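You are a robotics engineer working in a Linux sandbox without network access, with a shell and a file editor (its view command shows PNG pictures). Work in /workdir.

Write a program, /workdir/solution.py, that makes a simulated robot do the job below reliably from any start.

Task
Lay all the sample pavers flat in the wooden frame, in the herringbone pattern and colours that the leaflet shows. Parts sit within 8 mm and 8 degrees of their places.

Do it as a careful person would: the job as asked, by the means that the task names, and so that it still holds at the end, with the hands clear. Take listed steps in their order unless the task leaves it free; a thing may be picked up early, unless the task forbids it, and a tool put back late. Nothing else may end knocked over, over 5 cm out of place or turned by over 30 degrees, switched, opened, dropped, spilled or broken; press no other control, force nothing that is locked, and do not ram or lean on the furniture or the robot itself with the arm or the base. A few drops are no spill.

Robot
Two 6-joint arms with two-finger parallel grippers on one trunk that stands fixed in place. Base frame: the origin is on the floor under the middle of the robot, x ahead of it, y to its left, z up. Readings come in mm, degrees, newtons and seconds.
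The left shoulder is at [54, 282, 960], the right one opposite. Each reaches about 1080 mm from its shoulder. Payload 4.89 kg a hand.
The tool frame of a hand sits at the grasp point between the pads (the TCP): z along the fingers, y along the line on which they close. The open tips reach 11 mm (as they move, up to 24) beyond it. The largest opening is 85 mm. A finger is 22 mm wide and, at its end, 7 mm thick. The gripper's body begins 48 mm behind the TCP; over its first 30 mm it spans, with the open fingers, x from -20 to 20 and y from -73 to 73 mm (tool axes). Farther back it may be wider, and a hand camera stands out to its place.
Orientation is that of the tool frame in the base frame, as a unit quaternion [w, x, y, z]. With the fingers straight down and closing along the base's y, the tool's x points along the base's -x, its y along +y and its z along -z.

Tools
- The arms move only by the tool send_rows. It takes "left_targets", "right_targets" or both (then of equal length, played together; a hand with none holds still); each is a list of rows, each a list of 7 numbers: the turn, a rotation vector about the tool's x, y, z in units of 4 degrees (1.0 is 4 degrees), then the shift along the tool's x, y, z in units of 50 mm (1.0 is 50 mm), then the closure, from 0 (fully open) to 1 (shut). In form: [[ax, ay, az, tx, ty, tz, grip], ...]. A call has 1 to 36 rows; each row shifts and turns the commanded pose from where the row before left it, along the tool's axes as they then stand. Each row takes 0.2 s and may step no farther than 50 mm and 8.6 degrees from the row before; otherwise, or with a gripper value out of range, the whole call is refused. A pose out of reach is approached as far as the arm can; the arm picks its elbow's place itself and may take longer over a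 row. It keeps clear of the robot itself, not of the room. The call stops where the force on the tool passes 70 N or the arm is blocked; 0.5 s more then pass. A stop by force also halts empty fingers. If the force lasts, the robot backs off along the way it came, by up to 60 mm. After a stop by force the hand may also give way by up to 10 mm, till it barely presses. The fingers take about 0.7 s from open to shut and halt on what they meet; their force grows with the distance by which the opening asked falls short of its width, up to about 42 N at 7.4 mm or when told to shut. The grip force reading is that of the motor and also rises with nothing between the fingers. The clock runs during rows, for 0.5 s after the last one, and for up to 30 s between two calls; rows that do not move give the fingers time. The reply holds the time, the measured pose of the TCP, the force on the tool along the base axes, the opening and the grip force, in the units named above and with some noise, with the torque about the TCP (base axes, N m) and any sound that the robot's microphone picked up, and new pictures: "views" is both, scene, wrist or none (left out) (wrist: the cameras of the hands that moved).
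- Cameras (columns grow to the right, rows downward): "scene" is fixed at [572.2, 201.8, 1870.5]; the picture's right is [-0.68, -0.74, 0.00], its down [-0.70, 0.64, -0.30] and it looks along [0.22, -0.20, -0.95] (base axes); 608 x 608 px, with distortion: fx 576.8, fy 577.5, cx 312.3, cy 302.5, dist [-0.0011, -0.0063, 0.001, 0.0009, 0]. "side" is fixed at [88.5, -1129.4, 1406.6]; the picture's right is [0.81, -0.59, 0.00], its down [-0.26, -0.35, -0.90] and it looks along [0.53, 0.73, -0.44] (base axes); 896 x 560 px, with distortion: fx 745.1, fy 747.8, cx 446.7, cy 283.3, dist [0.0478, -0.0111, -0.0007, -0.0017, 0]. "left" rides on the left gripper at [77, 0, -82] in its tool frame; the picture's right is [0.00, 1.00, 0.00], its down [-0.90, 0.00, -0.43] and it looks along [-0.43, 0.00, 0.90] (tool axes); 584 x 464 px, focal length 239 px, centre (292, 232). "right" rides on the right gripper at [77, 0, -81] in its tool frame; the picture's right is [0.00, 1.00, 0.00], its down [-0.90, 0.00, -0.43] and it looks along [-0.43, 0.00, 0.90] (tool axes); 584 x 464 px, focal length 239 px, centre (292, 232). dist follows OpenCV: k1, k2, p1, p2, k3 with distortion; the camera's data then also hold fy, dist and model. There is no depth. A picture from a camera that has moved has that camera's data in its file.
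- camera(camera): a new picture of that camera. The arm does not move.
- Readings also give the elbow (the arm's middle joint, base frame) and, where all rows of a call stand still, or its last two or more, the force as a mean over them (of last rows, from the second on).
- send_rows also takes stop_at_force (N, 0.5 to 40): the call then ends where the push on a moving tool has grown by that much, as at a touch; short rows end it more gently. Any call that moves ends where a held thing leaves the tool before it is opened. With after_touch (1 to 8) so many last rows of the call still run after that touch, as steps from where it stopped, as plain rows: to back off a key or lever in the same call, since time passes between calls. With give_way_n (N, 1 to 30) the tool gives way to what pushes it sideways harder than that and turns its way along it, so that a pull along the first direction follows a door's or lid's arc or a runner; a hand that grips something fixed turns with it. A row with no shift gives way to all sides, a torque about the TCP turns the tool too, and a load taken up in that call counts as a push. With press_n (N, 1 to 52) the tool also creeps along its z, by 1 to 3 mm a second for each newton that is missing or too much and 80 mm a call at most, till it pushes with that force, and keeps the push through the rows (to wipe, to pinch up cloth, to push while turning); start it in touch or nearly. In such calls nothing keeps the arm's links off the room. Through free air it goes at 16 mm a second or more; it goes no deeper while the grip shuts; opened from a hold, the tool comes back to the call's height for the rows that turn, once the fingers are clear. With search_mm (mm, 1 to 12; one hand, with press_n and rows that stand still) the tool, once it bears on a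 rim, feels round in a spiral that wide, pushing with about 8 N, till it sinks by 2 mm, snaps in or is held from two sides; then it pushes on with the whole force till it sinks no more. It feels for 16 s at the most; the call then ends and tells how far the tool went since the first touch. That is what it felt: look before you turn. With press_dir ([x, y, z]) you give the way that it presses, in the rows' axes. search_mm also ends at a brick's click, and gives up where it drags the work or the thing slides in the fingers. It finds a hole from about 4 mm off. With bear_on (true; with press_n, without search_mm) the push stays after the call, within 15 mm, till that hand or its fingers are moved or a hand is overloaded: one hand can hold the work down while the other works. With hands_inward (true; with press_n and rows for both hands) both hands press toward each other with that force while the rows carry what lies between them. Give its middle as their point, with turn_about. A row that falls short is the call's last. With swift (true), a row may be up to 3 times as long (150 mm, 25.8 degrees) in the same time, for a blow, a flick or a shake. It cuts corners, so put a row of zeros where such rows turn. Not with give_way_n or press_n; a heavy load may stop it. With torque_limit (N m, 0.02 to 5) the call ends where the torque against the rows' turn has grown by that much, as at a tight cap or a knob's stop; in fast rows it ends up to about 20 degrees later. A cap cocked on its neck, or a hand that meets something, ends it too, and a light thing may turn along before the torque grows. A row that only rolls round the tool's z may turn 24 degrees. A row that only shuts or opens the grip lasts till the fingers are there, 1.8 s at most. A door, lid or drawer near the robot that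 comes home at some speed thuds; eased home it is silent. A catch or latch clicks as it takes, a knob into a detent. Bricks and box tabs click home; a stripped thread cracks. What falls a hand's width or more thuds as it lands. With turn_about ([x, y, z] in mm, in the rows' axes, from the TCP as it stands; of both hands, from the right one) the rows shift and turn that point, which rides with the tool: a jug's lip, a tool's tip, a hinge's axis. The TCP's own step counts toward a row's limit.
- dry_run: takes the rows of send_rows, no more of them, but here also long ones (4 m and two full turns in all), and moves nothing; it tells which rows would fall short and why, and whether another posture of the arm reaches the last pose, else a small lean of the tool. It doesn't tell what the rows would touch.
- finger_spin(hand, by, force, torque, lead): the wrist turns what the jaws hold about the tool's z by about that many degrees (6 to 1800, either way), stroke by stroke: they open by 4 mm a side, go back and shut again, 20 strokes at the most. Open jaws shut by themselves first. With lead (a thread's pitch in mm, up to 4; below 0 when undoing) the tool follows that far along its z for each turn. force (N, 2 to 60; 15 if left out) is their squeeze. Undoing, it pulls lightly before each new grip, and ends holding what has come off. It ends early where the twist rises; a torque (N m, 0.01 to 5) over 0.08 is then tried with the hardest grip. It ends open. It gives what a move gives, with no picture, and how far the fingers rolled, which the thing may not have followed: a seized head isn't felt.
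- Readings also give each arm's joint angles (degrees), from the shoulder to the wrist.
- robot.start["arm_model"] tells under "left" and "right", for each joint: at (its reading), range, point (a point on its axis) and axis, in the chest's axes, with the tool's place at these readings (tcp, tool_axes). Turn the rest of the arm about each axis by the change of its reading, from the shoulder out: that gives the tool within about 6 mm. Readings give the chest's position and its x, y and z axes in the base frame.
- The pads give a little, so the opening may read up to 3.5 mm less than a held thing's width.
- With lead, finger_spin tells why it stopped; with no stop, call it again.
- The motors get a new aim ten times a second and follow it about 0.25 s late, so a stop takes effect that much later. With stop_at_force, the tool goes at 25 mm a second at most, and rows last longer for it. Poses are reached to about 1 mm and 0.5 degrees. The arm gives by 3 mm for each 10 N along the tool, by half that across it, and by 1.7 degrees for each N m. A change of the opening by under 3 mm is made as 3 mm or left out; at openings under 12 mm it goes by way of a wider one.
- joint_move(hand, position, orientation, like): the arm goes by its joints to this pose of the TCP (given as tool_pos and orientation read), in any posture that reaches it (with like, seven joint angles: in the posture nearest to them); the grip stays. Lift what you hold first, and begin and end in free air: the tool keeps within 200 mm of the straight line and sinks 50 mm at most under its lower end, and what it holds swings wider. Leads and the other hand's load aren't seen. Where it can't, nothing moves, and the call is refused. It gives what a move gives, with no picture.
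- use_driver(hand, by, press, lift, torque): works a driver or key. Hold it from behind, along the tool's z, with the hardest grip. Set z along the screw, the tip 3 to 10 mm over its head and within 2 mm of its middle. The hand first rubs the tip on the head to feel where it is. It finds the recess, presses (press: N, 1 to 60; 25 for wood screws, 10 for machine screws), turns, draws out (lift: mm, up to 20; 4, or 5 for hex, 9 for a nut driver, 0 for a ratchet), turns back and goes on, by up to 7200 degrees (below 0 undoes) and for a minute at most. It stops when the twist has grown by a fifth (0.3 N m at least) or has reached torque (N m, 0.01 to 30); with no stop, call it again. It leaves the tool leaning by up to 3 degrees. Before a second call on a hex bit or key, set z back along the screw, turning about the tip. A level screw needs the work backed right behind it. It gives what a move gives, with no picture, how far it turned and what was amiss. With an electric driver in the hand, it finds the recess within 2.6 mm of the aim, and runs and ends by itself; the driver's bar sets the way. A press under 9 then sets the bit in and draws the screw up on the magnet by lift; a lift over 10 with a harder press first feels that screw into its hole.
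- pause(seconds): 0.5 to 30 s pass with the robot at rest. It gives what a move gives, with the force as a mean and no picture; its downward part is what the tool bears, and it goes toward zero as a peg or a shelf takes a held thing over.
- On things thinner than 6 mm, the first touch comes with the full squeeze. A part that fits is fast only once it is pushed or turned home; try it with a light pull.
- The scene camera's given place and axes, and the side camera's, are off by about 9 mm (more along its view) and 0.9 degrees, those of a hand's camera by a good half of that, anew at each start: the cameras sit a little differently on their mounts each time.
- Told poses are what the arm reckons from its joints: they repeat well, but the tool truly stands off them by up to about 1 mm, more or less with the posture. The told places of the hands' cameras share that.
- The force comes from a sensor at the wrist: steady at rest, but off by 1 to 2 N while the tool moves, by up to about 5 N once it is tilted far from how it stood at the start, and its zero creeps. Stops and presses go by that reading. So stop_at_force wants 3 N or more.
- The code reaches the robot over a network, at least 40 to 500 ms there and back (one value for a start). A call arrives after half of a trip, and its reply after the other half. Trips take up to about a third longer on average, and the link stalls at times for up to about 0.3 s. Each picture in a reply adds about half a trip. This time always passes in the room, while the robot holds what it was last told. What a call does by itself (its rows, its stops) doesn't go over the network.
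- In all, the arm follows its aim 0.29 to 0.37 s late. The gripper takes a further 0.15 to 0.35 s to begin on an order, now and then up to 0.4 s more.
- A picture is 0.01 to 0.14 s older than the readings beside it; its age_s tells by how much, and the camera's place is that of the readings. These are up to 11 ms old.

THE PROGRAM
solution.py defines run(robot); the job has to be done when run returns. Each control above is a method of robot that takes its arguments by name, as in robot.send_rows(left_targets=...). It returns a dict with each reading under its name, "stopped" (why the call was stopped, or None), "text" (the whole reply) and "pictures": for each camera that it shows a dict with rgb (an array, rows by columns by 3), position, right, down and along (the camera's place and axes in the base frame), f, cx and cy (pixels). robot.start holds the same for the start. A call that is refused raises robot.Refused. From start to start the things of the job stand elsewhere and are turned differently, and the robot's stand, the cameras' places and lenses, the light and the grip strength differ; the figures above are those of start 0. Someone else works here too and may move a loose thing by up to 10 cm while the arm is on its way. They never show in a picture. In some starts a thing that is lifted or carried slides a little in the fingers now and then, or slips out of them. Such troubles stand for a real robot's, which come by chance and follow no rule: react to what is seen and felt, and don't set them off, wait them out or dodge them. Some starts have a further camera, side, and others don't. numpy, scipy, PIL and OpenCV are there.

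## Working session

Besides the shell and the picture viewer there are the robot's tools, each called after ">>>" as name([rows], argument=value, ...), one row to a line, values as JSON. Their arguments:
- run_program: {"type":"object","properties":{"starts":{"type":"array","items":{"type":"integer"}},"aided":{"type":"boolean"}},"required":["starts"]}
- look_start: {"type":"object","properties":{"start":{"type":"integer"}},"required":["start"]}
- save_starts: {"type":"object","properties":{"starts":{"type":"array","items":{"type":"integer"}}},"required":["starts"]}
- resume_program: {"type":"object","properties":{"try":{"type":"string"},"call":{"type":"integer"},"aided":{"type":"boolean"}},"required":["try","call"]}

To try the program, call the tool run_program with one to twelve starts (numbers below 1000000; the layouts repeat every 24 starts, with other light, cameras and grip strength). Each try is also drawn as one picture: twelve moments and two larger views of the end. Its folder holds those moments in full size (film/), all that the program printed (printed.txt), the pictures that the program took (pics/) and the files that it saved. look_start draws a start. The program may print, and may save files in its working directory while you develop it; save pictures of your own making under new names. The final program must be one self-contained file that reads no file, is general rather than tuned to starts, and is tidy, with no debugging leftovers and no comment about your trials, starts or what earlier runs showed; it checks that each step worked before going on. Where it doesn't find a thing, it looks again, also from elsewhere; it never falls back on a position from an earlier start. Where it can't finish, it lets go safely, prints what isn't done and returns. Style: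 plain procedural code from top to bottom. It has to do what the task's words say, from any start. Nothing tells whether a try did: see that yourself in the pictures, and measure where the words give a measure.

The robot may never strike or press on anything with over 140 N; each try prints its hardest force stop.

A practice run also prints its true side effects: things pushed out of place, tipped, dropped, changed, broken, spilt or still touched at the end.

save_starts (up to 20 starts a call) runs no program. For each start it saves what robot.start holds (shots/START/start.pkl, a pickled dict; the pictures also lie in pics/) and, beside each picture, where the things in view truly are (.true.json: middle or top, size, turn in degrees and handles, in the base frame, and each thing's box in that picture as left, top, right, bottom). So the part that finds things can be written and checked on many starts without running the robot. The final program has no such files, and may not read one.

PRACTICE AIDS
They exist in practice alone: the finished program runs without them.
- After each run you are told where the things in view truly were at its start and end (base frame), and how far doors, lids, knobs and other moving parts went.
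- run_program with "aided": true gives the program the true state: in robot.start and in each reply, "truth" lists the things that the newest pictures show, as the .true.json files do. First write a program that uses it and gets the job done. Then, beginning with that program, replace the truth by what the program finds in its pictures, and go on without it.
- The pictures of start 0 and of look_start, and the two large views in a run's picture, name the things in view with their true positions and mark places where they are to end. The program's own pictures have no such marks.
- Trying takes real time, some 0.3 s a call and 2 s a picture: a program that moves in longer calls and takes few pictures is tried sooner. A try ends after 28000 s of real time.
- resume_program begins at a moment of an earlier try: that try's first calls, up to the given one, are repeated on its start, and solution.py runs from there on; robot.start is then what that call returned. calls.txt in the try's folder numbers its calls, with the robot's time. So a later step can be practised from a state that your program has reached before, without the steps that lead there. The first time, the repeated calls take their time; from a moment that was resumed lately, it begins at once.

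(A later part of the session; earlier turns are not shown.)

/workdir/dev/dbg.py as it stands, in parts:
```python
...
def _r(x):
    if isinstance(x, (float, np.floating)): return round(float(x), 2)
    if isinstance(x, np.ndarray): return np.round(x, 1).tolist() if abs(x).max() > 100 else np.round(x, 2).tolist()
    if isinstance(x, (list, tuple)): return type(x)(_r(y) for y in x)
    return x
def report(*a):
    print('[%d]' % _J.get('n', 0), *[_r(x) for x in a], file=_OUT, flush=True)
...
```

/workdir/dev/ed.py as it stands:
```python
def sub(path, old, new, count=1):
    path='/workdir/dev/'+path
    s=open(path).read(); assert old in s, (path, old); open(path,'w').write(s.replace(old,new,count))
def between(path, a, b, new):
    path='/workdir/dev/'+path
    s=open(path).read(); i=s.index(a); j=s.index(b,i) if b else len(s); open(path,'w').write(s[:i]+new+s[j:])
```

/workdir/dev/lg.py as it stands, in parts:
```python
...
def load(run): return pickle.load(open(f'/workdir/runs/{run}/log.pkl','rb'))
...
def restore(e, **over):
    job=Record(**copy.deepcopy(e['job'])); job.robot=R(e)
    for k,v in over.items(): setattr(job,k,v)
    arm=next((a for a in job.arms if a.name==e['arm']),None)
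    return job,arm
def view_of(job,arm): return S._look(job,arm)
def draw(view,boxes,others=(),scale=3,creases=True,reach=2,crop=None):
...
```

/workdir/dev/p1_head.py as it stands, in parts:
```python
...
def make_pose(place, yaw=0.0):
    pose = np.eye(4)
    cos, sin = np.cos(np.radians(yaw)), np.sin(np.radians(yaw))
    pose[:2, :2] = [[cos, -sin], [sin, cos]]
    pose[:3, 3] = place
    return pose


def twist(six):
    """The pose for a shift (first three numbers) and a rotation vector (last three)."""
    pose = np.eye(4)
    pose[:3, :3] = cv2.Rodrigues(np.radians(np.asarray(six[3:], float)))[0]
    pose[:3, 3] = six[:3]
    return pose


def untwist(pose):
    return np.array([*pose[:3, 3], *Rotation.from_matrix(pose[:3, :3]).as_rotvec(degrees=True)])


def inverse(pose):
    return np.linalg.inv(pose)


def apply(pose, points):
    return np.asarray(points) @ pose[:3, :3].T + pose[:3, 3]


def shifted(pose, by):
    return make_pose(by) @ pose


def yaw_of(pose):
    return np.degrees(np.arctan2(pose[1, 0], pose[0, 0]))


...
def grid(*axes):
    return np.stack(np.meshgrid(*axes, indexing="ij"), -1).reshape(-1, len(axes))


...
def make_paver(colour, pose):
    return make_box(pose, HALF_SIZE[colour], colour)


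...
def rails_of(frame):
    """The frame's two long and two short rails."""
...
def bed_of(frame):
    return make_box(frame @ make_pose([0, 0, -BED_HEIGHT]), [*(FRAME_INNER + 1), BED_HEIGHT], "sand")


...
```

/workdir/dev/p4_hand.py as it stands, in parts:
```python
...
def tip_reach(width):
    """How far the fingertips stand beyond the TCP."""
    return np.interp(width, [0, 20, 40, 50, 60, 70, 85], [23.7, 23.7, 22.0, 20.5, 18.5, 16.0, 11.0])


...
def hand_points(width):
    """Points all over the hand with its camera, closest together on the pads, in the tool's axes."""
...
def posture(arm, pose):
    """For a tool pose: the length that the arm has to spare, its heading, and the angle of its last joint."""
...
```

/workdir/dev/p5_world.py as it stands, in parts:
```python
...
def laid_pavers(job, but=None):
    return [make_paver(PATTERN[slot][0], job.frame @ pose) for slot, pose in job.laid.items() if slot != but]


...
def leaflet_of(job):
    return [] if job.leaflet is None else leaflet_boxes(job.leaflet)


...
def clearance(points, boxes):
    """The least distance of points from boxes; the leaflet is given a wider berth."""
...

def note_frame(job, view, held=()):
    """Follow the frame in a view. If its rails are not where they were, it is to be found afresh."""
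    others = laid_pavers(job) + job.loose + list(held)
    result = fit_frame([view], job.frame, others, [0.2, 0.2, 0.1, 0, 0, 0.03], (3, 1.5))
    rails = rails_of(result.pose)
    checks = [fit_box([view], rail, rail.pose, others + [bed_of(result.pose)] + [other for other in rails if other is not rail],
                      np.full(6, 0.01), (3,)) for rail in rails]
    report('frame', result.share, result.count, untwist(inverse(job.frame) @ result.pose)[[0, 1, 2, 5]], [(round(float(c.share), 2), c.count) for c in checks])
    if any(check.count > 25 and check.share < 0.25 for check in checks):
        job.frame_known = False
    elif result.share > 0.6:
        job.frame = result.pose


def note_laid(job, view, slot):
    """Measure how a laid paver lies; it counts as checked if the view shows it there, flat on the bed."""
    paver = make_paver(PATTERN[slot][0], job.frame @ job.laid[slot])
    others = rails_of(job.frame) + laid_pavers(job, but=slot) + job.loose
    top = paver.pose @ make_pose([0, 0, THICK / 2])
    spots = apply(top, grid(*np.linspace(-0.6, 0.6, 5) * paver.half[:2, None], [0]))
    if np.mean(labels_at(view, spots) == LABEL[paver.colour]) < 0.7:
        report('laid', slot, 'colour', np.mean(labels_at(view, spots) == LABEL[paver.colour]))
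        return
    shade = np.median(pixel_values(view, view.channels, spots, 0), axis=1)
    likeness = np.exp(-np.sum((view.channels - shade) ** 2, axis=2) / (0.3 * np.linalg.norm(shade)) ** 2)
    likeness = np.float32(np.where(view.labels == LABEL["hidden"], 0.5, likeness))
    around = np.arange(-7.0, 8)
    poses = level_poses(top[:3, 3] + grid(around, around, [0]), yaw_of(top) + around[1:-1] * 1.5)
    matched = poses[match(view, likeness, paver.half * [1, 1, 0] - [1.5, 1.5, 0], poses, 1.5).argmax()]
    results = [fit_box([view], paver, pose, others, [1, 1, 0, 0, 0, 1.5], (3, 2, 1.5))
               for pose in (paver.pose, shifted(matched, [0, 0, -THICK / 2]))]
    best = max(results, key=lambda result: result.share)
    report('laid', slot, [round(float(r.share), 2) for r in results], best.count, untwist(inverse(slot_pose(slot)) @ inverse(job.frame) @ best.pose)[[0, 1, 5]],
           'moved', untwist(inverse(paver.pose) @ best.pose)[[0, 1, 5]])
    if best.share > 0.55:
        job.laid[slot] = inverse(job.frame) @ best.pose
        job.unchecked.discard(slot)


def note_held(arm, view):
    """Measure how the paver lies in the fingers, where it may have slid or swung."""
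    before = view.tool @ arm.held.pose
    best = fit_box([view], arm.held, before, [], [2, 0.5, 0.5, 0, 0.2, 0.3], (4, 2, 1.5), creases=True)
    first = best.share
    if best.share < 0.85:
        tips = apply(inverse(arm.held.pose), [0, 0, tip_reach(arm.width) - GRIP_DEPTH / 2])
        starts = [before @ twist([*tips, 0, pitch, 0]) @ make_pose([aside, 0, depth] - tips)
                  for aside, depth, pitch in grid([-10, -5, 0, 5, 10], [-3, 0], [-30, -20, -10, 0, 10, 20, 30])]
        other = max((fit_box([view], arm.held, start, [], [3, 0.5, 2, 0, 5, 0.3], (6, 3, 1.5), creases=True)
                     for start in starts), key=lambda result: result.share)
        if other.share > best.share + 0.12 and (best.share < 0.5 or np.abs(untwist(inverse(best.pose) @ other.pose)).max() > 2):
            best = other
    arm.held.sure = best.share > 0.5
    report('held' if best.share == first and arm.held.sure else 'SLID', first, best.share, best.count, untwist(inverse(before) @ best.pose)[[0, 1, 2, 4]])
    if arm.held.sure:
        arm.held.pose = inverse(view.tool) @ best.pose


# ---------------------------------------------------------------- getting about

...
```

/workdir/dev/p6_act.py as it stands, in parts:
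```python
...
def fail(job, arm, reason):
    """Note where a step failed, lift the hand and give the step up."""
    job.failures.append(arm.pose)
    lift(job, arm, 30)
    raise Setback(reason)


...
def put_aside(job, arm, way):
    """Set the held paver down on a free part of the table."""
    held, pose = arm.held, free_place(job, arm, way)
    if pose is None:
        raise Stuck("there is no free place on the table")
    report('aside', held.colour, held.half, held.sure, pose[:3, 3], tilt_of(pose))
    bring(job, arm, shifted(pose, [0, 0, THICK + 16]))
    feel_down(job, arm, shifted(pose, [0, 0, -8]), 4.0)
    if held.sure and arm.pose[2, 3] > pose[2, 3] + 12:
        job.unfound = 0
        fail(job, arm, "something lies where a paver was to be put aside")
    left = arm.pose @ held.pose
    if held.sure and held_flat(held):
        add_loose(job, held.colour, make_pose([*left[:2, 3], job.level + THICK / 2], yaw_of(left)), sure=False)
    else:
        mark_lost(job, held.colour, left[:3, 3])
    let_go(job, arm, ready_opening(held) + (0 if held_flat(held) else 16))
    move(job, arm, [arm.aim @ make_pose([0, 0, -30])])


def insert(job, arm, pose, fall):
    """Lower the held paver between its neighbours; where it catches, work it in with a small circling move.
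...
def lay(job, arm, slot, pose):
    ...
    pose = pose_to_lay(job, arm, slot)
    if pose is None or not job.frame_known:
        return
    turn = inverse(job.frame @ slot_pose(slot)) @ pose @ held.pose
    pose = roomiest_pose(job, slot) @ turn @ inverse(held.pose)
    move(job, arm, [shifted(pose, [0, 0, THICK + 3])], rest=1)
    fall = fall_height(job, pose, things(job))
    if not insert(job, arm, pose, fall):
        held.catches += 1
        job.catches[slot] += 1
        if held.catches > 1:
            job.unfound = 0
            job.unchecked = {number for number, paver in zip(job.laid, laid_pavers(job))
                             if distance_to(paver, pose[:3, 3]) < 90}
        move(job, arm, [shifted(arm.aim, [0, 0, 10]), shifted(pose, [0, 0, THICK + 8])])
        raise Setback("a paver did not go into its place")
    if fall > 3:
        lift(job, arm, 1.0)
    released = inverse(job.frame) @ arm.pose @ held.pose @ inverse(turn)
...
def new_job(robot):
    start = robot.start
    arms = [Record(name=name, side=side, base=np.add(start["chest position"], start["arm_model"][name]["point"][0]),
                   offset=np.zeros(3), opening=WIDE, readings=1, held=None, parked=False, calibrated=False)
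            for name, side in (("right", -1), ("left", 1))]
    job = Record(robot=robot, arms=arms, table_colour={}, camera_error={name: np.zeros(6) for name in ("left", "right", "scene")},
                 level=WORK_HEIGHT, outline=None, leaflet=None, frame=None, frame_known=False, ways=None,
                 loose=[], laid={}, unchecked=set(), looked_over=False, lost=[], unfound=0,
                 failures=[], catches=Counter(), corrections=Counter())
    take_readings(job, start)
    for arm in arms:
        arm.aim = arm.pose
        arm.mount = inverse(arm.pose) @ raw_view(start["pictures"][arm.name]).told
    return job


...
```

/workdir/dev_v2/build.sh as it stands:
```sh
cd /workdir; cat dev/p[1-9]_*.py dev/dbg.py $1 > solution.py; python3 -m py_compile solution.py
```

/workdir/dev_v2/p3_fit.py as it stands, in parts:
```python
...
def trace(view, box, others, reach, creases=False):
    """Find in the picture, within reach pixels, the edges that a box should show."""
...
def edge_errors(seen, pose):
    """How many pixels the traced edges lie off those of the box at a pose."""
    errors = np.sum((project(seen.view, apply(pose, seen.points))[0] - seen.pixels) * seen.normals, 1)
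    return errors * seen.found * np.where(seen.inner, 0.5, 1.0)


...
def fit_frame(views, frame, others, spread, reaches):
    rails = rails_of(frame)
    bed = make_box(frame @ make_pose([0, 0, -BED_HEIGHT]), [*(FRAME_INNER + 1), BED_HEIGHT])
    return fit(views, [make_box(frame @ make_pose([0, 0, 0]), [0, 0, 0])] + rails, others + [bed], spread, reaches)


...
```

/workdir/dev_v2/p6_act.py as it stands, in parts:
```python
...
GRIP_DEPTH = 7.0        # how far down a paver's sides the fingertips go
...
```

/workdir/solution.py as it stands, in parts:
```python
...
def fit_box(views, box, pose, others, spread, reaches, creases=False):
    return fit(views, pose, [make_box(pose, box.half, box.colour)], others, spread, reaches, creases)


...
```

```bash
cd /workdir/dev; cat > t_held.py <<'E'
import sys; sys.path.insert(0,'/workdir/dev')
from lg import *
ims=[]
for a in sys.argv[1:]:
    run,n=a.split(':'); L=load(run); e=next(e for e in L if e['n']==int(n))
    job,arm=restore(e); v=view_of(job,arm)
    p0=make_paver(arm.held.colour, v.tool@arm.held.pose); p0.half=arm.held.half
    note_held(arm,v)
    p1=make_paver(arm.held.colour, v.tool@arm.held.pose); p1.half=arm.held.half
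    ims.append(np.vstack([draw(v,[p],scale=2)[300:760,330:840] for p in (p0,p1)]))
cv2.imwrite('v/a.png',np.hstack(ims))
E
python3 t_held.py 010_start3:641 010_start1:461 010_start6:390 010_start3:214; sed -n 186,202p ../runs/010_start1/log.txt; sed -n 84,112p ../runs/010_start3/log.txt;
```

```text
[0] SLID 0.76 0.88 34 [-2.32, -0.18, 2.82, -33.51]
[0] SLID 0.77 0.92 36 [-2.23, 0.12, 2.36, -35.14]
[0] SLID 0.52 0.73 89 [3.56, -0.36, 3.03, -13.13]
[0] SLID 0.73 0.87 89 [-0.28, 0.27, 1.54, -2.39]
[454] frame 0.94 224 [0.23, -0.19, 0.23, -0.04] [(0.78, 37), (1.0, 67), (0.0, 0), (0.96, 120)]
[454] laid 13 [0.79, 0.79] 62 [1.11, 0.85, -0.25] moved [0.22, 0.17, 0.14]
[456] plan 14 right grey [975.1, -344.7, 752.3] 53.08 1.0 0.88 None
[461] SLID 0.77 0.92 36 [-2.23, 0.12, 2.36, -35.14]
[461] aside grey [20.0, 20.0, 12.0] True [965.9, -361.8, 770.7] 35.14
[467] plan 14 right grey [965.5, -338.1, 752.3] 1.42 1.0 0.89 None
[472] held 0.78 0.78 60 [0.46, -0.04, -0.63, -0.05]
[474] DROP grey 4 16
[474] setback a paver slipped out of the fingers
[476] spots grey [(1723, [930.0, -297.0]), (1497, [1084.0, -189.0])]
[482] pose grey 3 0.97 0.94 218 [934.9, -298.1, 751.2] -151.28 1.22
[484] plan 14 right grey [934.8, -298.1, 752.3] 29.89 1.0 0.77 None
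[489] SLID 0.76 0.92 36 [-2.36, 0.32, 2.29, -35.43]
[489] aside grey [20.0, 20.0, 12.0] True [953.7, -313.4, 771.2] 35.43
[495] plan 14 right grey [953.4, -290.3, 752.3] -0.84 1.0 0.81 None
[500] held 0.9 0.9 60 [0.03, -0.07, -0.75, -0.17]
[502] held 0.63 0.63 60 [0.02, -0.07, 0.27, -0.01]
[198] setback a paver slipped out of the fingers
[200] spots red [(5160, [837.0, 49.0])]
[206] pose red 3 0.91 0.94 347 [827.8, 43.8, 784.9] 48.92 0.83
[206] retrieve red None ('right', [40.75, 20.0, 12.0], [-15.0, 27.0], 0.0, 0.83)
[212] held 0.98 0.98 90 [0.97, 0.04, 0.05, -0.37]
[214] SLID 0.73 0.87 89 [-0.28, 0.27, 1.54, -2.39]
[214] frame 0.57 115 [0.0, 0.51, 0.11, 0.05] [(0.18, 60), (1.0, 55), (0.0, 0), (0.0, 0)]
[214] FRAME
[216] seek frame [1.0, 0.36, 0.37, 0.0, 0.0, -0.13]
[216] aside red [40.75, 20.0, 12.0] True [954.3, -288.9, 776.3] 2.76
[222] frame 0.96 129 [-0.56, 0.32, 0.09, 0.09] [(1.0, 2), (1.0, 63), (0.92, 64), (0.0, 0)]
[222] laid 0 [0.88, 0.88] 41 [-0.51, -0.59, 0.15] moved [-0.23, -0.46, -0.12]
[222] laid 1 [0.88, 0.91] 76 [0.0, -0.15, 0.12] moved [0.12, 0.14, 0.35]
[222] laid 2 [0.87, 0.87] 68 [0.11, -0.66, -0.04] moved [0.08, -0.03, -0.06]
[224] frame 0.96 247 [-0.42, -0.28, 0.2, 0.08] [(0.87, 166), (1.0, 34), (0.91, 46), (0.0, 0)]
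[224] laid 3 [0.98, 0.98] 61 [0.62, 0.35, -0.18] moved [-0.2, -0.13, -0.11]
[224] laid 4 [1.0, 1.0] 41 [0.98, -0.15, 0.05] moved [0.26, -0.21, -0.16]
[224] laid 6 [0.7, 0.72] 60 [0.04, 1.74, 0.51] moved [-0.3, -1.04, -0.02]
[226] frame 1.0 141 [0.35, 0.41, -0.18, 0.03] [(1.0, 12), (1.0, 82), (1.0, 47), (0.0, 0)]
[226] laid 5 [1.0, 1.0] 60 [0.27, 0.48, -0.36] moved [0.05, -0.15, 0.3]
[228] plan 7 right red [953.9, -273.3, 751.4] 89.94 1.0 1.0 None
[233] held 1.0 1.0 91 [0.21, 0.12, -0.46, -0.52]
[235] held 0.87 0.87 90 [-0.2, -0.03, 0.46, -0.12]
[235] frame 0.59 116 [-0.0, -0.4, -0.12, -0.0] [(0.2, 60), (1.0, 56), (0.0, 0), (0.0, 0)]
[235] FRAME
[237] seek frame [0.64, -0.88, -0.11, 0.0, 0.0, -0.25]
[237] aside red [40.75, 20.0, 12.0] True [954.1, -289.2, 778.8] 0.64
[243] frame 0.95 129 [-0.7, 0.63, 0.13, 0.11] [(1.0, 2), (1.0, 63), (0.92, 64), (0.0, 0)]
[243] laid 0 [0.9, 0.9] 41 [-0.57, -0.61, 0.4] moved [-0.06, -0.02, 0.26]
```

View /workdir/dev/v/a.png

```text
The path /workdir/dev/v/a.png does not exist. Please provide a valid path.
```

```bash
cd /workdir/dev; ls -d v ../v; cd /workdir; python3 dev/t_held.py 010_start3:641 010_start1:461 010_start6:390 010_start3:214
```

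```text
../v
[0] SLID 0.76 0.88 34 [-2.32, -0.18, 2.82, -33.51]
[0] SLID 0.77 0.92 36 [-2.23, 0.12, 2.36, -35.14]
[0] SLID 0.52 0.73 89 [3.56, -0.36, 3.03, -13.13]
[0] SLID 0.73 0.87 89 [-0.28, 0.27, 1.54, -2.39]ls: cannot access 'v': No such file or directory
```

View /workdir/v/a.png

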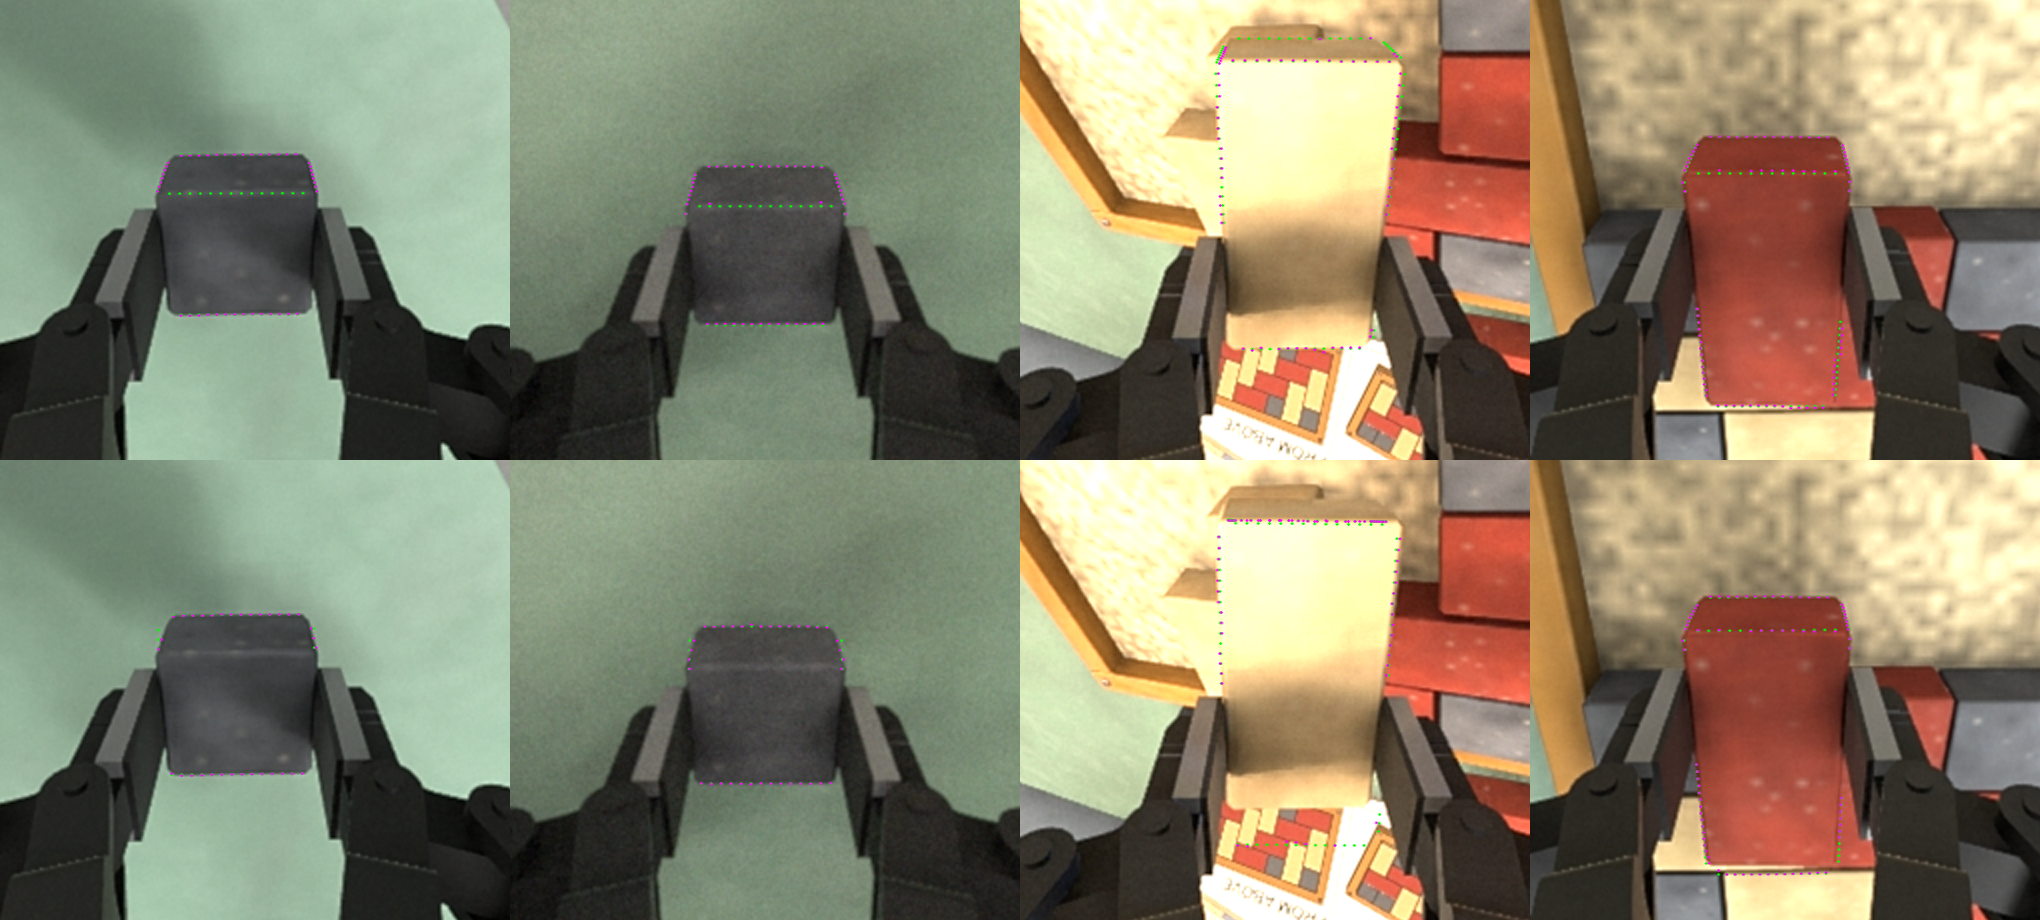

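```bash
cd /workdir; cat > dev/t_slide.py <<'E'
import sys; sys.path.insert(0,'/workdir/dev')
from lg import *
for run in sys.argv[1:]:
    L=load(run); out=[]
    for e in L:
        if e['who'] not in('pick','lay') or not e['truth']: continue
        arm=next(a for a in e['job']['arms'] if a.name==e['arm'])
        if arm.held is None: continue
        p=(arm.pose@arm.held.pose)[:3,3]
        T=e['truth']; T=T if isinstance(T,list) else T.get('things',T)
        best=None
        for t in T:
            c=t.get('middle') or t.get('top')
            if c is None or 'paver' not in t['name']: continue
            d=np.array(c)-p
            if best is None or np.linalg.norm(d)<np.linalg.norm(best): best=d
        if best is not None and np.linalg.norm(best)<30: out.append((e['n'],e['who'][0],*(arm.pose[:3,:3].T@best).round(1)))
    A=np.array([o[2:] for o in out]); med=np.median(A,0)
    print(run,len(out),'median',med,'outliers',[o for o,a in zip(out,A) if abs(a[2]-med[2])>1.0 or abs(a[0])>2.5])
E
python3 - <<'E'
import sys; sys.path.insert(0,'/workdir/dev')
from lg import *
L=load('010_start3'); e=[e for e in L if e['who']=='lay'][0]; print(str(e['truth'])[:600])
E
python3 dev/t_slide.py 008_start1 008_start2 008_start3 008_start4 009_start1 009_start2 010_start1 010_start3 010_start5 010_start6
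```

```text
[{'name': 'grey half paver', 'centre': [808.0, 376.0, 752.0], 'size': [40.0, 40.0, 24.0], 'yaw': 18.0, 'tilt': 0, 'foot_top_z': [740.0, 764.0]}, {'name': 'beige paver', 'centre': [620.0, -359.0, 752.0], 'size': [82.0, 40.0, 24.0], 'yaw': -99.0, 'tilt': 0, 'foot_top_z': [740.0, 764.0]}, {'name': 'beige paver', 'centre': [881.0, 261.0, 752.0], 'size': [82.0, 40.0, 24.0], 'yaw': -36.0, 'tilt': 0, 'foot_top_z': [740.0, 764.0]}, {'name': 'grey half paver', 'centre': [696.0, 295.0, 752.0], 'size': [40.0, 40.0, 24.0], 'yaw': 55.0, 'tilt': 0, 'foot_top_z': [740.0, 764.0]}, {'name': 'red paver', 'centr
008_start1 0 median nan outliers []
008_start2 0 median nan outliers []
008_start3 0 median nan outliers []
008_start4 0 median nan outliers []
009_start1 0 median nan outliers []
009_start2 0 median nan outliers []
010_start1 0 median nan outliers []
010_start3 0 median nan outliers []
010_start5 0 median nan outliers []
010_start6 0 median nan outliers []
numpy/_core/fromnumeric.py:3860: RuntimeWarning: Mean of empty slice.
  return _methods._mean(a, axis=axis, dtype=dtype,
numpy/_core/_methods.py:144: RuntimeWarning: invalid value encountered in scalar divide
  ret = ret.dtype.type(ret / rcount)
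```

```bash
cd /workdir; sed -i "s/c=t.get('middle') or t.get('top')/c=t.get('centre')/; s/np.linalg.norm(d)<np.linalg.norm(best): best=d/np.linalg.norm(d)<np.linalg.norm(best): best=d; tl=t.get('tilt')/; s/@best).round(1)))/@best).round(1),tl))/; s/A=np.array(\[o\[2:\] for o in out\])/A=np.array([o[2:5] for o in out])/; s/>1.0 or/>1.3 or o[5]>2 or/" dev/t_slide.py;  python3 dev/t_slide.py 008_start1 008_start2 008_start3 008_start4 009_start1 009_start2 010_start1 010_start3 010_start5 010_start6 2>&1 | cut -c1-700
```

```text
numpy/_core/fromnumeric.py:3860: RuntimeWarning: Mean of empty slice.
  return _methods._mean(a, axis=axis, dtype=dtype,
numpy/_core/_methods.py:144: RuntimeWarning: invalid value encountered in scalar divide
  ret = ret.dtype.type(ret / rcount)
008_start1 0 median nan outliers []
008_start2 15 median [-0.3  0.1 -0.3] outliers []
008_start3 1 median [-0.7  0.2 -0.8] outliers []
008_start4 32 median [-0.35 -0.4   0.3 ] outliers []
009_start1 42 median [-0.2 -0.1 -0.1] outliers [(161, 'p', -0.7, -0.1, -0.1, 89), (188, 'p', -1.2, 0.5, 0.4, 180), (190, 'l', -0.4, -0.3, 0.1, 180), (244, 'p', -0.3, -0.3, 0.3, 180), (246, 'l', -0.2, -0.1, -0.5, 179), (308, 'p', -0.2, -0.2, -0.3, 26), (324, 'p', -0.4, -0.3, 0.6, 24), (389, 'p', -0.1, 0.2, -0.9, 38), (497, 'p', 0.1, -0.5, 0.0, 27), (582, 'p', 0.5, 0.5, -0.3, 28), (584, 'l', 0.1, 0.2, -1.8, 1), (605, 'p', -0.5, -0.0, -0.1, 28), (621, 'p', 0.3, -0.6, -0.1, 41), (650, 'p', -0.5, -0.2, -0.4, 21)]
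009_start2 50 median [-0.3  0.  -0.7] outliers [(128, 'p', 0.5, 0.4, -0.8, 19), (143, 'p', -0.3, 0.1, -1.0, 30), (158, 'p', 0.0, -0.1, -1.5, 24), (222, 'p', 0.9, -0.2, -0.4, 37), (284, 'p', -0.1, 0.2, -0.2, 180), (301, 'p', 0.4, 0.1, -1.5, 180), (312, 'p', 0.4, -0.2, -0.2, 180), (314, 'l', -0.0, 0.6, -1.2, 180), (364, 'p', -0.2, 0.4, -1.4, 18), (382, 'p', 7.3, -0.2, -0.9, 0), (744, 'p', -0.4, -0.4, -1.0, 90), (765, 'p', -0.3, -0.4, -0.9, 180), (780, 'p', -0.3, 0.1, -0.4, 152), (782, 'l', -0.3, 0.5, -0.2, 179), (1130, 'p', 0.8, 0.7, -0.6, 180), (1132, 'l', -0.2, -0.1, -0.5, 180)]
010_start1 43 median [-0.3  0.1  0.2] outliers [(161, 'p', -0.5, 1.3, 1.4, 46), (260, 'l', 0.3, -0.6, -1.4, 1), (338, 'p', -0.7, -0.1, 0.6, 180), (353, 'p', -0.4, 0.3, 0.2, 90)]
010_start3 27 median [-0.5  0.  -0.7] outliers [(118, 'l', -0.4, -0.2, 1.2, 3), (269, 'p', -1.0, -0.8, -1.3, 90), (289, 'p', -0.3, -0.7, -0.7, 180), (304, 'p', -0.9, -0.2, -0.4, 180), (306, 'l', -0.5, -0.5, -0.9, 180)]
010_start5 45 median [-0.3  0.3  0.1] outliers [(98, 'p', 0.1, 0.0, 0.4, 16), (187, 'p', -0.3, 0.8, -0.7, 90), (369, 'p', 0.7, -0.1, 0.1, 21), (594, 'p', -0.2, -0.7, -0.5, 39)]
010_start6 32 median [-0.2  0.2  0.5] outliers [(53, 'p', -0.2, -0.3, 0.5, 27), (55, 'l', -0.1, 1.1, 0.6, 3), (114, 'p', -0.6, -0.1, 1.3, 45), (390, 'p', -0.2, 1.2, 0.8, 32), (418, 'p', 0.0, 0.1, 0.5, 180), (420, 'l', -0.7, 0.9, -0.2, 180)]
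```

```bash
cd /workdir; cat > dev/t_frame.py <<'E'
import sys; sys.path.insert(0,'/workdir/dev')
from lg import *
ims=[]
for a in sys.argv[1:]:
    run,n=a.split(':'); L=load(run); e=next(e for e in L if e['n']==int(n))
    job,arm=restore(e); v=view_of(job,arm)
    held=[] if arm.held is None else [make_paver(arm.held.colour, v.tool@arm.held.pose)]
    ims.append(draw(v,rails_of(job.frame),laid_pavers(job)+job.loose+held+[bed_of(job.frame)],scale=2,creases=False,reach=3))
    note_frame(job,v,held)
cv2.imwrite('v/a.png',np.hstack(ims))
E
python3 dev/t_frame.py 010_start3:235 010_start5:261; sed -n 112,122p runs/010_start3/log.txt; sed -n 98,116p runs/010_start5/log.txt; sed -n 178,205p runs/010_start5/log.txt
```

```text
[0] frame 0.59 116 [-0.0, -0.4, -0.12, -0.0] [(0.2, 60), (1.0, 56), (0.0, 0), (0.0, 0)]
[0] frame 0.67 98 [0.0, 0.17, -0.37, -0.02] [(0.22, 41), (1.0, 57), (0.0, 0), (0.0, 0)]
[243] laid 0 [0.9, 0.9] 41 [-0.57, -0.61, 0.4] moved [-0.06, -0.02, 0.26]
[243] laid 1 [0.9, 0.9] 77 [0.01, -0.1, 0.17] moved [0.0, 0.04, 0.05]
[243] laid 2 [0.87, 0.84] 83 [0.15, -0.7, 0.03] moved [0.05, -0.05, 0.07]
[245] frame 0.97 247 [-0.23, -0.0, 0.1, 0.09] [(0.88, 164), (1.0, 37), (0.89, 46), (0.0, 0)]
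[245] laid 3 [0.98, 0.98] 61 [0.59, 0.3, -0.21] moved [-0.03, -0.05, -0.02]
[245] laid 4 [1.0, 1.0] 43 [0.96, -0.23, -0.09] moved [-0.02, -0.08, -0.14]
[245] laid 6 [0.72, 0.72] 60 [0.1, 1.63, 0.37] moved [0.05, -0.1, -0.15]
[247] frame 1.0 141 [0.34, -0.01, -0.23, 0.03] [(1.0, 12), (1.0, 82), (1.0, 47), (0.0, 0)]
[247] laid 5 [0.97, 0.97] 60 [0.26, 0.52, -0.26] moved [-0.01, 0.05, 0.1]
[249] plan 7 right red [953.8, -274.8, 751.4] 90.04 1.0 1.0 None
[254] held 1.0 1.0 91 [0.32, 0.15, -0.68, -0.44]
[244] held 0.98 0.98 91 [0.26, 0.19, -0.15, -0.4]
[244] frame 0.98 118 [0.0, 0.3, 0.38, 0.0] [(0.74, 62), (1.0, 57), (0.0, 0), (0.0, 0)]
[246] CATCH 21.89 0 [0.36, -0.84] [0.1, -0.8, -1.5] 40.1
[248] down -0.11 0 [0.26, -0.24] [-0.3, -1.7, 3.1] 40.1
[248] release 7 0 [0.28, 0.17, -0.02, 0.07] [-0.3, -1.7, 3.1]
[252] frame 0.99 149 [0.57, -0.09, 0.02, 0.02] [(0.75, 56), (1.0, 76), (1.0, 24), (0.0, 0)]
[252] laid 7 [0.88, 0.87] 90 [-0.27, 0.22, 0.11] moved [-0.55, 0.05, 0.04]
[254] plan 8 right red [674.1, 203.2, 752.2] 122.0 1.0 1.0 None
[259] held 0.87 0.87 92 [0.12, -0.16, -0.52, -0.23]
[261] held 0.87 0.87 90 [-0.01, 0.17, -0.12, -0.63]
[261] frame 0.67 98 [0.0, 0.17, -0.37, -0.02] [(0.22, 41), (1.0, 57), (0.0, 0), (0.0, 0)]
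[261] FRAME
[263] seek frame [-0.18, -0.04, -0.29, 0.0, 0.0, -0.06]
[263] aside red [40.75, 20.0, 12.0] True [784.0, -285.9, 779.1] 0.86
[269] frame 0.99 131 [-0.26, -0.03, 0.15, 0.02] [(1.0, 3), (1.0, 63), (0.98, 65), (0.0, 0)]
[269] laid 0 [0.87, 0.87] 45 [0.15, 1.17, -0.82] moved [0.18, 0.78, -1.0]
[269] laid 1 [0.91, 0.91] 80 [0.83, -0.73, -0.39] moved [0.47, -0.45, 0.07]
[269] laid 2 [0.9, 0.9] 98 [0.41, 0.27, 0.1] moved [-0.12, -0.11, -0.11]
[271] frame 0.98 253 [-0.04, 0.05, -0.01, 0.0] [(0.95, 170), (1.0, 36), (0.89, 47), (0.0, 0)]
[396] laid 11 [0.91, 0.91] 94 [0.25, -0.41, 0.23] moved [-0.23, 0.33, 0.07]
[399] plan 12 left red [834.9, 442.3, 752.2] 116.77 1.0 1.0 None
[404] held 0.98 0.98 91 [0.8, -0.19, -0.26, -0.37]
[406] held 0.99 0.99 92 [-0.15, 0.19, 0.2, -0.21]
[406] frame 0.8 109 [-0.04, -0.29, -0.19, 0.04] [(0.79, 58), (1.0, 36), (0.0, 0), (0.27, 15)]
[408] CATCH 14.8 0 [-1.31, -0.78] [0.7, 0.9, -3.1] 40.1
[410] down 0.2 0 [-0.61, 0.12] [-0.1, 1.2, 1.3] 40.1
[410] release 12 0 [0.27, -0.87, 0.23, 0.27] [-0.1, 1.2, 1.3]
[414] frame 0.93 218 [-0.03, 0.04, 0.2, 0.07] [(0.88, 108), (1.0, 38), (0.0, 0), (0.94, 71)]
[414] laid 12 [0.93, 0.92] 90 [0.05, -1.14, 0.52] moved [-0.22, -0.26, 0.25]
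[417] plan 13 right grey [823.6, -564.3, 752.2] 9.11 1.0 0.87 None
[421] STOPPED stopped in row 3 (right hand): the held thing left the tool; the commanded pose is now the measured one
[421] setback a paver slipped out of the fingers
[424] spots grey [(1637, [825.0, -564.0]), (1036, [1013.0, -291.0])]
[430] pose grey 3 0.99 0.92 218 [827.8, -564.6, 751.2] -96.97 1.44
[432] plan 13 right grey [827.2, -564.5, 752.2] -6.86 1.0 0.85 None
[437] held 1.0 1.0 58 [0.39, -0.19, -0.24, -0.31]
[439] DROP grey 13 18
[439] setback a paver slipped out of the fingers
[441] spots grey [(1730, [858.0, -155.0])]
[447] pose grey 3 0.93 0.88 202 [858.5, -155.1, 762.2] 89.08 1.18
[447] TIGHT -8.95 [857.7, -154.6, 864.2] [1085.3, -336.4, 845.4]
[449] plan 14 right grey [1089.5, -341.7, 752.2] 2.86 1.0 0.92 [-130.0, 0.0, 0.0]
[452] press -0.11 [-130.0, 0.0, 0.0] [2.7, -1.4, 5.3]
[455] plan 14 right grey [960.1, -341.5, 752.2] 3.01 1.0 0.85 None
[460] held 0.81 0.81 59 [0.06, -0.2, -0.19, -0.04]
[462] held 0.6 0.6 58 [-0.05, -0.02, 0.25, -0.07]
[462] frame 0.91 210 [0.06, 0.13, 0.15, -0.05] [(0.89, 35), (1.0, 29), (0.0, 0), (0.89, 146)]
```

View /workdir/v/a.png

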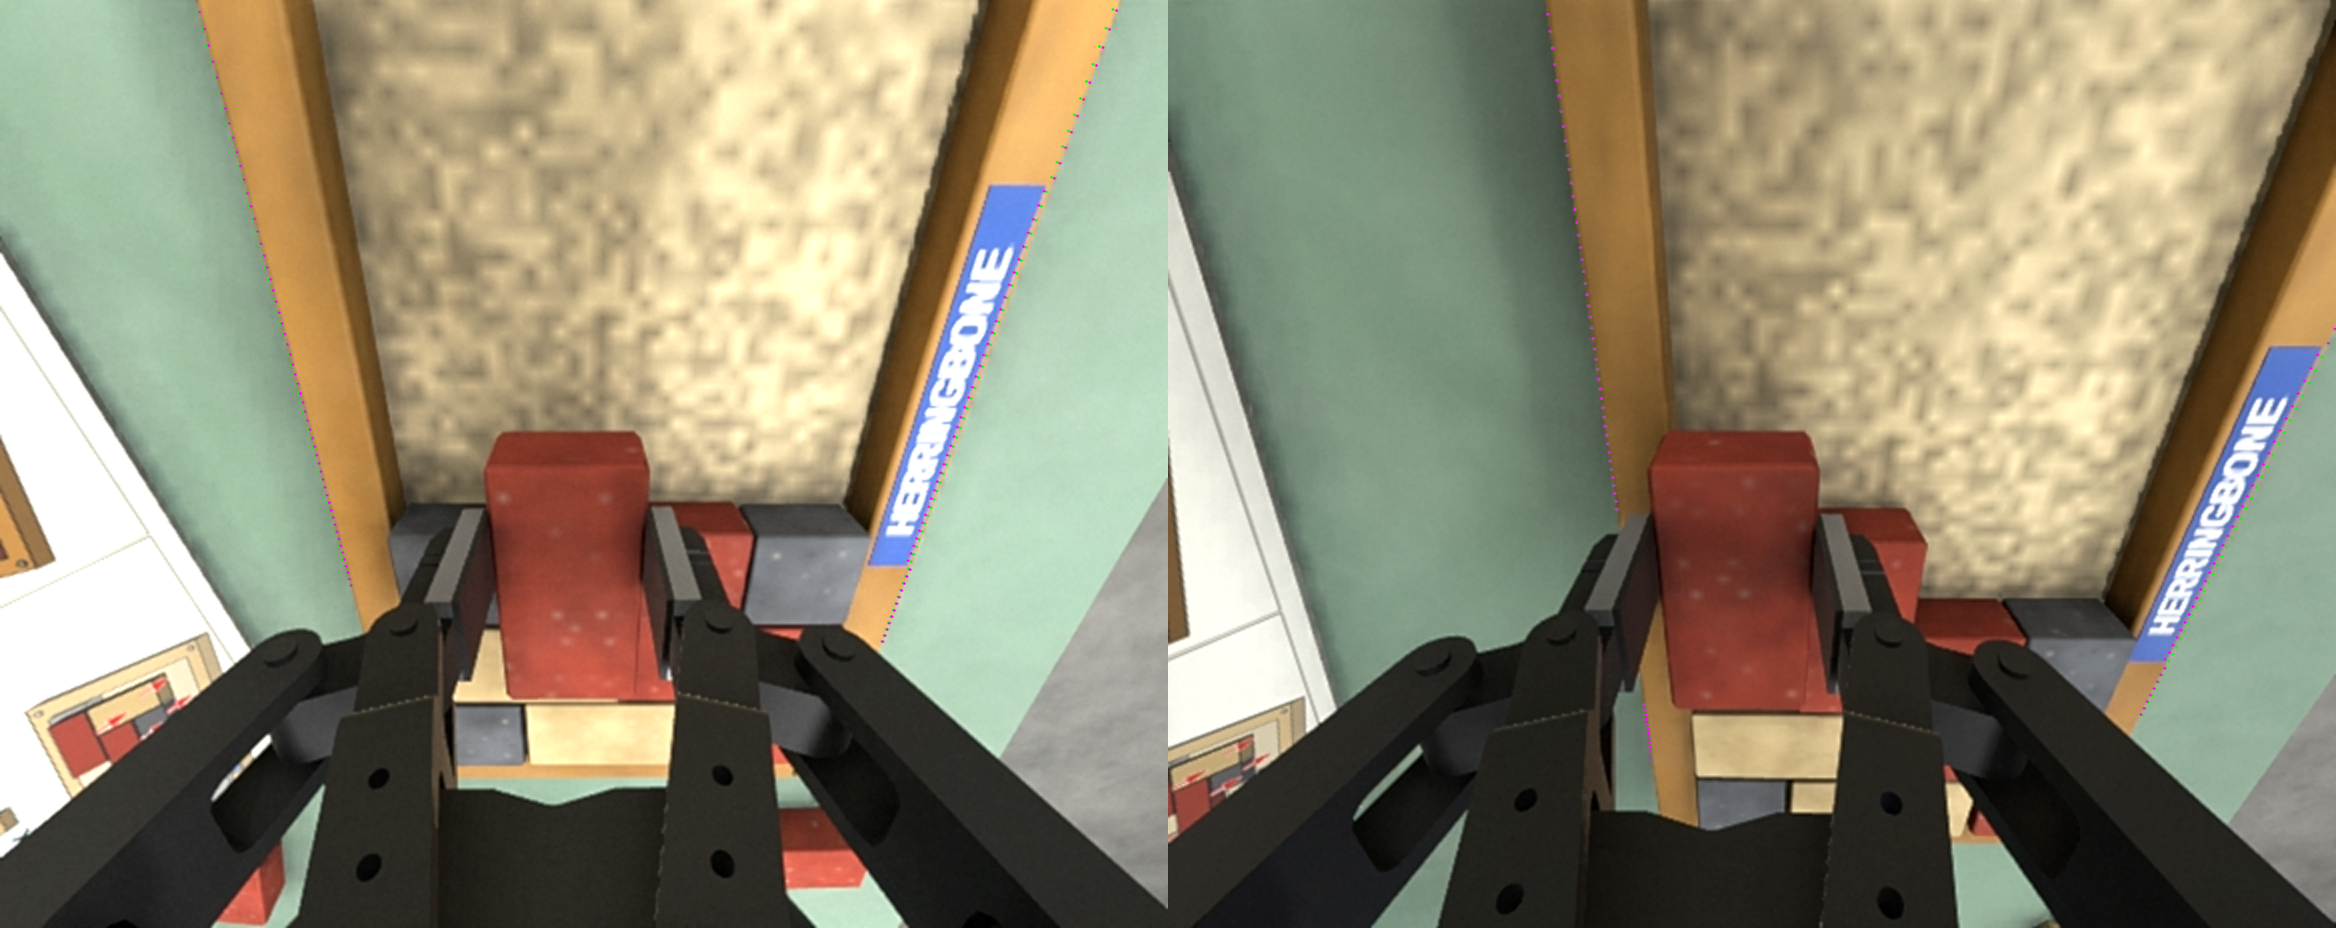

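```bash
cd /workdir/dev; cat ed.py; python3 - <<'E'
from ed import *
between('p5_world.py','def note_frame(','def note_laid(','''def note_frame(job, view, held=()):
    """Follow the frame in a view. If a rail is not where it was, the frame is to be found afresh, once for each paver."""
    others = laid_pavers(job) + job.loose + list(held)
    result = fit_frame([view], job.frame, others, [0.2, 0.2, 0.1, 0, 0, 0.03], (3, 1.5))
    rails, astray = rails_of(result.pose), False
    for rail in rails:
        seen = trace(view, rail, others + [bed_of(result.pose)] + [other for other in rails if other is not rail], 3)
        agreeing = seen.found & (np.abs(edge_errors(seen, rail.pose)) < 2)
        astray |= len(agreeing) > 25 and agreeing.mean() < 0.3
    report('frame', result.share, result.count, untwist(inverse(job.frame) @ result.pose)[[0, 1, 2, 5]], astray)
    if astray and job.sought_at != len(job.laid):
        job.frame_known, job.sought_at = False, len(job.laid)
    elif result.share > 0.6:
        job.frame = result.pose


''')
between('p5_world.py','def note_held(','# ---------------------------------------------------------------- getting about','''def note_held(arm, view):
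    """Measure how the paver lies in the fingers, where it may have slid or swung a little."""
    before = view.tool @ arm.held.pose
    best = first = fit_box([view], arm.held, before, [], [2, 0.5, 0.5, 0, 0.2, 0.3], (4, 2, 1.5), creases=True)
    if first.share < 0.85:
        tips = apply(inverse(arm.held.pose), [0, 0, tip_reach(arm.width) - GRIP_DEPTH / 2])
        for aside, depth, pitch in grid([-6, 0, 6], [-3, 0], [-12, -4, 4, 12]):
            start = before @ twist([*tips, 0, pitch, 0]) @ make_pose([aside, 0, depth] - tips)
            other = fit_box([view], arm.held, start, [], [3, 0.5, 2, 0, 4, 0.3], (6, 3, 1.5), creases=True)
            if other.share * min(1, other.count / max(first.count, 1)) > max(best.share, first.share + 0.12, 0.8):
                best = other
    arm.held.sure = best.share > 0.4
    report('held' if best is first and arm.held.sure else 'SLID', first.share, best.share, best.count, untwist(inverse(before) @ best.pose)[[0, 1, 2, 4]])
    if arm.held.sure:
        arm.held.pose = inverse(view.tool) @ best.pose


''')
sub('p6_act.py','''        job.unfound = 0
        fail(job, arm, "something lies''','''        held.catches += 1
        held.sure, job.unfound = held.catches < 3, 0
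        fail(job, arm, "something lies''')
sub('p6_act.py','frame_known=False, ways','frame_known=False, sought_at=None, ways')
E
cd ..; sh dev/build.sh; cat > dev/t_allheld.py <<'E'
import sys; sys.path.insert(0,'/workdir/dev')
from lg import *
for run in sys.argv[1:]:
    L=load(run); sh=[]; al=[0,0,0,0,0]
    for e in L:
        if e['who'] not in('pick','lay','inspect'): continue
        job,arm=restore(e,sought_at=None); v=view_of(job,arm); rec=[]
        S.report=lambda *a: rec.append(a)
        held=[]
        if arm.held is not None:
            note_held(arm,v); sh.append(round(float(rec[-1][2]),2))
            if rec[-1][0]=='SLID': print(run,e['n'],[S._r(x) for x in rec[-1]])
            held=[make_paver(arm.held.colour, v.tool@arm.held.pose)]
        if e['who']!='pick':
            f=job.frame; al[4]+=1
            for i,d in enumerate([(0,0,0),(4,3,0),(-10,12,0),(10,-50,0)]):
                job.frame=shifted(f,d); job.sought_at=None; note_frame(job,v,held); al[i]+=bool(rec[-1][-1])
    print(run,sorted(sh)[:6],al)
E
(python3 dev/t_allheld.py 010_start1 010_start3 008_start4 & python3 dev/t_allheld.py 010_start5 010_start6 008_start2; wait) 2>&1 | cut -c1-200
```

```text
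def sub(path, old, new, count=1):
    path='/workdir/dev/'+path
    s=open(path).read(); assert old in s, (path, old); open(path,'w').write(s.replace(old,new,count))
def between(path, a, b, new):
    path='/workdir/dev/'+path
    s=open(path).read(); i=s.index(a); j=s.index(b,i) if b else len(s); open(path,'w').write(s[:i]+new+s[j:])
010_start5 [0.6, 0.74, 0.76, 0.77, 0.81, 0.83] [0, 47, 47, 45, 47]
010_start6 53 ['SLID', 0.72, 0.86, 59, [0.06, -0.34, -0.02, 2.93]]
010_start6 [0.52, 0.6, 0.74, 0.76, 0.76, 0.76] [0, 43, 45, 45, 45]
008_start2 [0.76, 0.77, 0.79, 0.82, 0.87, 0.88] [0, 14, 14, 13, 14]
010_start1 [0.63, 0.76, 0.76, 0.76, 0.76, 0.77] [0, 45, 47, 46, 47]
010_start3 118 ['SLID', 0.81, 0.93, 91, [-0.36, -0.07, -1.74, 2.45]]
010_start3 214 ['SLID', 0.73, 0.86, 90, [-0.22, 0.18, 0.69, -1.03]]
010_start3 [0.57, 0.76, 0.77, 0.77, 0.77, 0.79] [0, 40, 44, 44, 44]
008_start4 [0.68, 0.77, 0.79, 0.8, 0.88, 0.9] [0, 36, 38, 38, 38]
```

```bash
cd /workdir; python3 - <<'E'
import sys; sys.path.insert(0,'/workdir/dev')
from lg import *
L=load('010_start5'); e=next(e for e in L if e['n']==449); job,arm=restore(e)
print(job.leaflet[:3,3],yaw_of(job.leaflet)); print(arm.pose.round(2), posture(arm,arm.pose))
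print(clearance(apply(arm.pose,hand_points(85.)),leaflet_of(job)), clearance(apply(arm.pose,hand_points(0.)),leaflet_of(job)))
v=view_of(job,arm); cv2.imwrite('v/a.png',draw(v,leaflet_of(job),scale=1,creases=False))
E
for r in 1 5 6; do echo; echo $r; grep -c DROP runs/010_start$r/log.txt; grep setback runs/010_start$r/log.txt | cut -d' ' -f2- | sort | uniq -c; done; sed -n 1,60p runs/010_start6/log.txt | grep -v "held\|frame\|down\|release" | cut -c1-160
```

```text
[1033.99  -64.27  740.15] -8.5
[[  -0.82    0.04    0.57 1085.9 ]
 [   0.08    1.      0.05 -336.1 ]
 [  -0.56    0.08   -0.82  844.8 ]
 [   0.      0.      0.      1.  ]] (17.8326405079913, -3.9800115198965362, -1.1604446510003952)
-9.757615939055768 10.822351129256958

1
8
      8 setback a paver slipped out of the fingers
      1 setback the fingers met something on the way to a paver
      1 setback the fingers missed a paver
      1 setback the hand fell short of its aim

5
11
     13 setback a paver slipped out of the fingers
      1 setback the fingers missed a paver

6
12
     12 setback a paver slipped out of the fingers
      2 setback the fingers met something on the way to a paver
[18] calibrated right [1.4, -0.32, -8.42, 0.58, 0.33, 0.68, -4.2, -4.37, 0.6, 0.08] [0.87, 0.88, 0.65, 0.88, 0.87, 0.88, 0.87, 0.87, 0.61]
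[31] calibrated left [-7.79, -1.14, -0.4, 0.3, 0.37, 0.19, -0.03, -0.38, 1.05, 0.0] [0.81, 0.81, 0.81, 0.81, 0.81, 0.81, 0.81, 0.81, 0.4]
[31] survey [794.6, 49.2, 750.6] -90.0 [9.26, -27.25, 16.26, -1.23, -0.47, 0.33] 19
[31] ways [(0, 'l', 0), (15, 'l', 0), (15, 'l', 0), (15, 'rl', 0), (15, 'rl', 0), (0, 'l', 0), (0, 'rl', 8), (15, 'rl', 0), (15, 'l', 0), (15, 'rl', 0), (15, 'r
[33] plan 0 left grey [714.0, 262.1, 752.6] 18.09 0.78 0.81 None
[40] DROP grey 9 14
[40] setback a paver slipped out of the fingers
[42] spots grey [(2020, [833.0, 193.0])]
[48] pose grey 3 0.96 0.86 212 [830.7, 193.4, 769.3] 171.97 25.97
[48] retrieve grey None ('left', [20.0, 20.0, 12.0], [-0.0, 27.0], 0.0, 25.97)
[53] SLID 0.72 0.86 59 [0.01, -0.35, 0.06, 3.21]
[61] laid 0 [0.94, 0.92] 66 [-0.5, -0.22, -0.19] moved [0.05, 0.04, -0.2]
[63] plan 1 left beige [901.0, 282.9, 752.6] 158.63 1.0 1.0 None
[76] laid 1 [0.81, 0.81] 90 [0.01, -0.45, 0.03] moved [-0.72, 0.08, 0.01]
[78] plan 2 left beige [730.1, -218.1, 752.6] 84.18 1.0 1.0 None
[85] DROP beige 9 19
[85] setback a paver slipped out of the fingers
[87] spots beige [(3194, [769.0, 4.0]), (394, [687.0, -93.0])]
[93] pose beige 3 0.88 0.94 297 [770.3, 5.9, 762.1] -46.09 0.83
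[93] retrieve beige None ('left', [40.75, 20.0, 12.0], [-15.0, 27.0], 0.0, 0.0)
[100] DROP beige 6 10
[100] setback a paver slipped out of the fingers
[102] spots beige [(3789, [785.0, 192.0])]
[108] pose beige 3 0.64 0.84 352 [786.7, 190.1, 772.1] 3.15 45.98
[108] retrieve beige None ('right', [40.75, 12.0, 20.0], [-15.0, 36.36], 0.0, 44.02)
[114] aside beige [40.75, 12.0, 20.0] True [709.7, -215.4, 787.7] 45.0
[121] spots beige [(3462, [721.0, -202.0]), (1388, [690.0, 49.0]), (1049, [871.0, 231.0])]
[127] pose beige 3 0.99 0.89 320 [726.2, -201.7, 752.6] 0.61 0.66
[130] plan 2 left beige [726.2, -202.1, 752.6] 0.73 1.0 1.0 None
[133] setback the fingers met something on the way to a paver
[136] spots beige [(3431, [721.0, -202.0]), (1436, [690.0, 48.0]), (1021, [871.0, 232.0])]
[142] pose beige 3 0.99 0.99 280 [726.3, -201.6, 752.6] 0.63 1.21
[145] plan 2 left beige [962.7, 485.1, 752.6] 71.88 1.0 1.0 None
[152] DROP beige 5 15
[152] setback a paver slipped out of the fingers
[154] spots beige [(3662, [883.0, 355.0])]
[160] pose beige 3 0.98 0.9 332 [892.0, 361.6, 752.7] 38.99 0.46
[162] plan 2 left beige [891.9, 361.2, 752.6] 39.14 1.0 1.0 None
```

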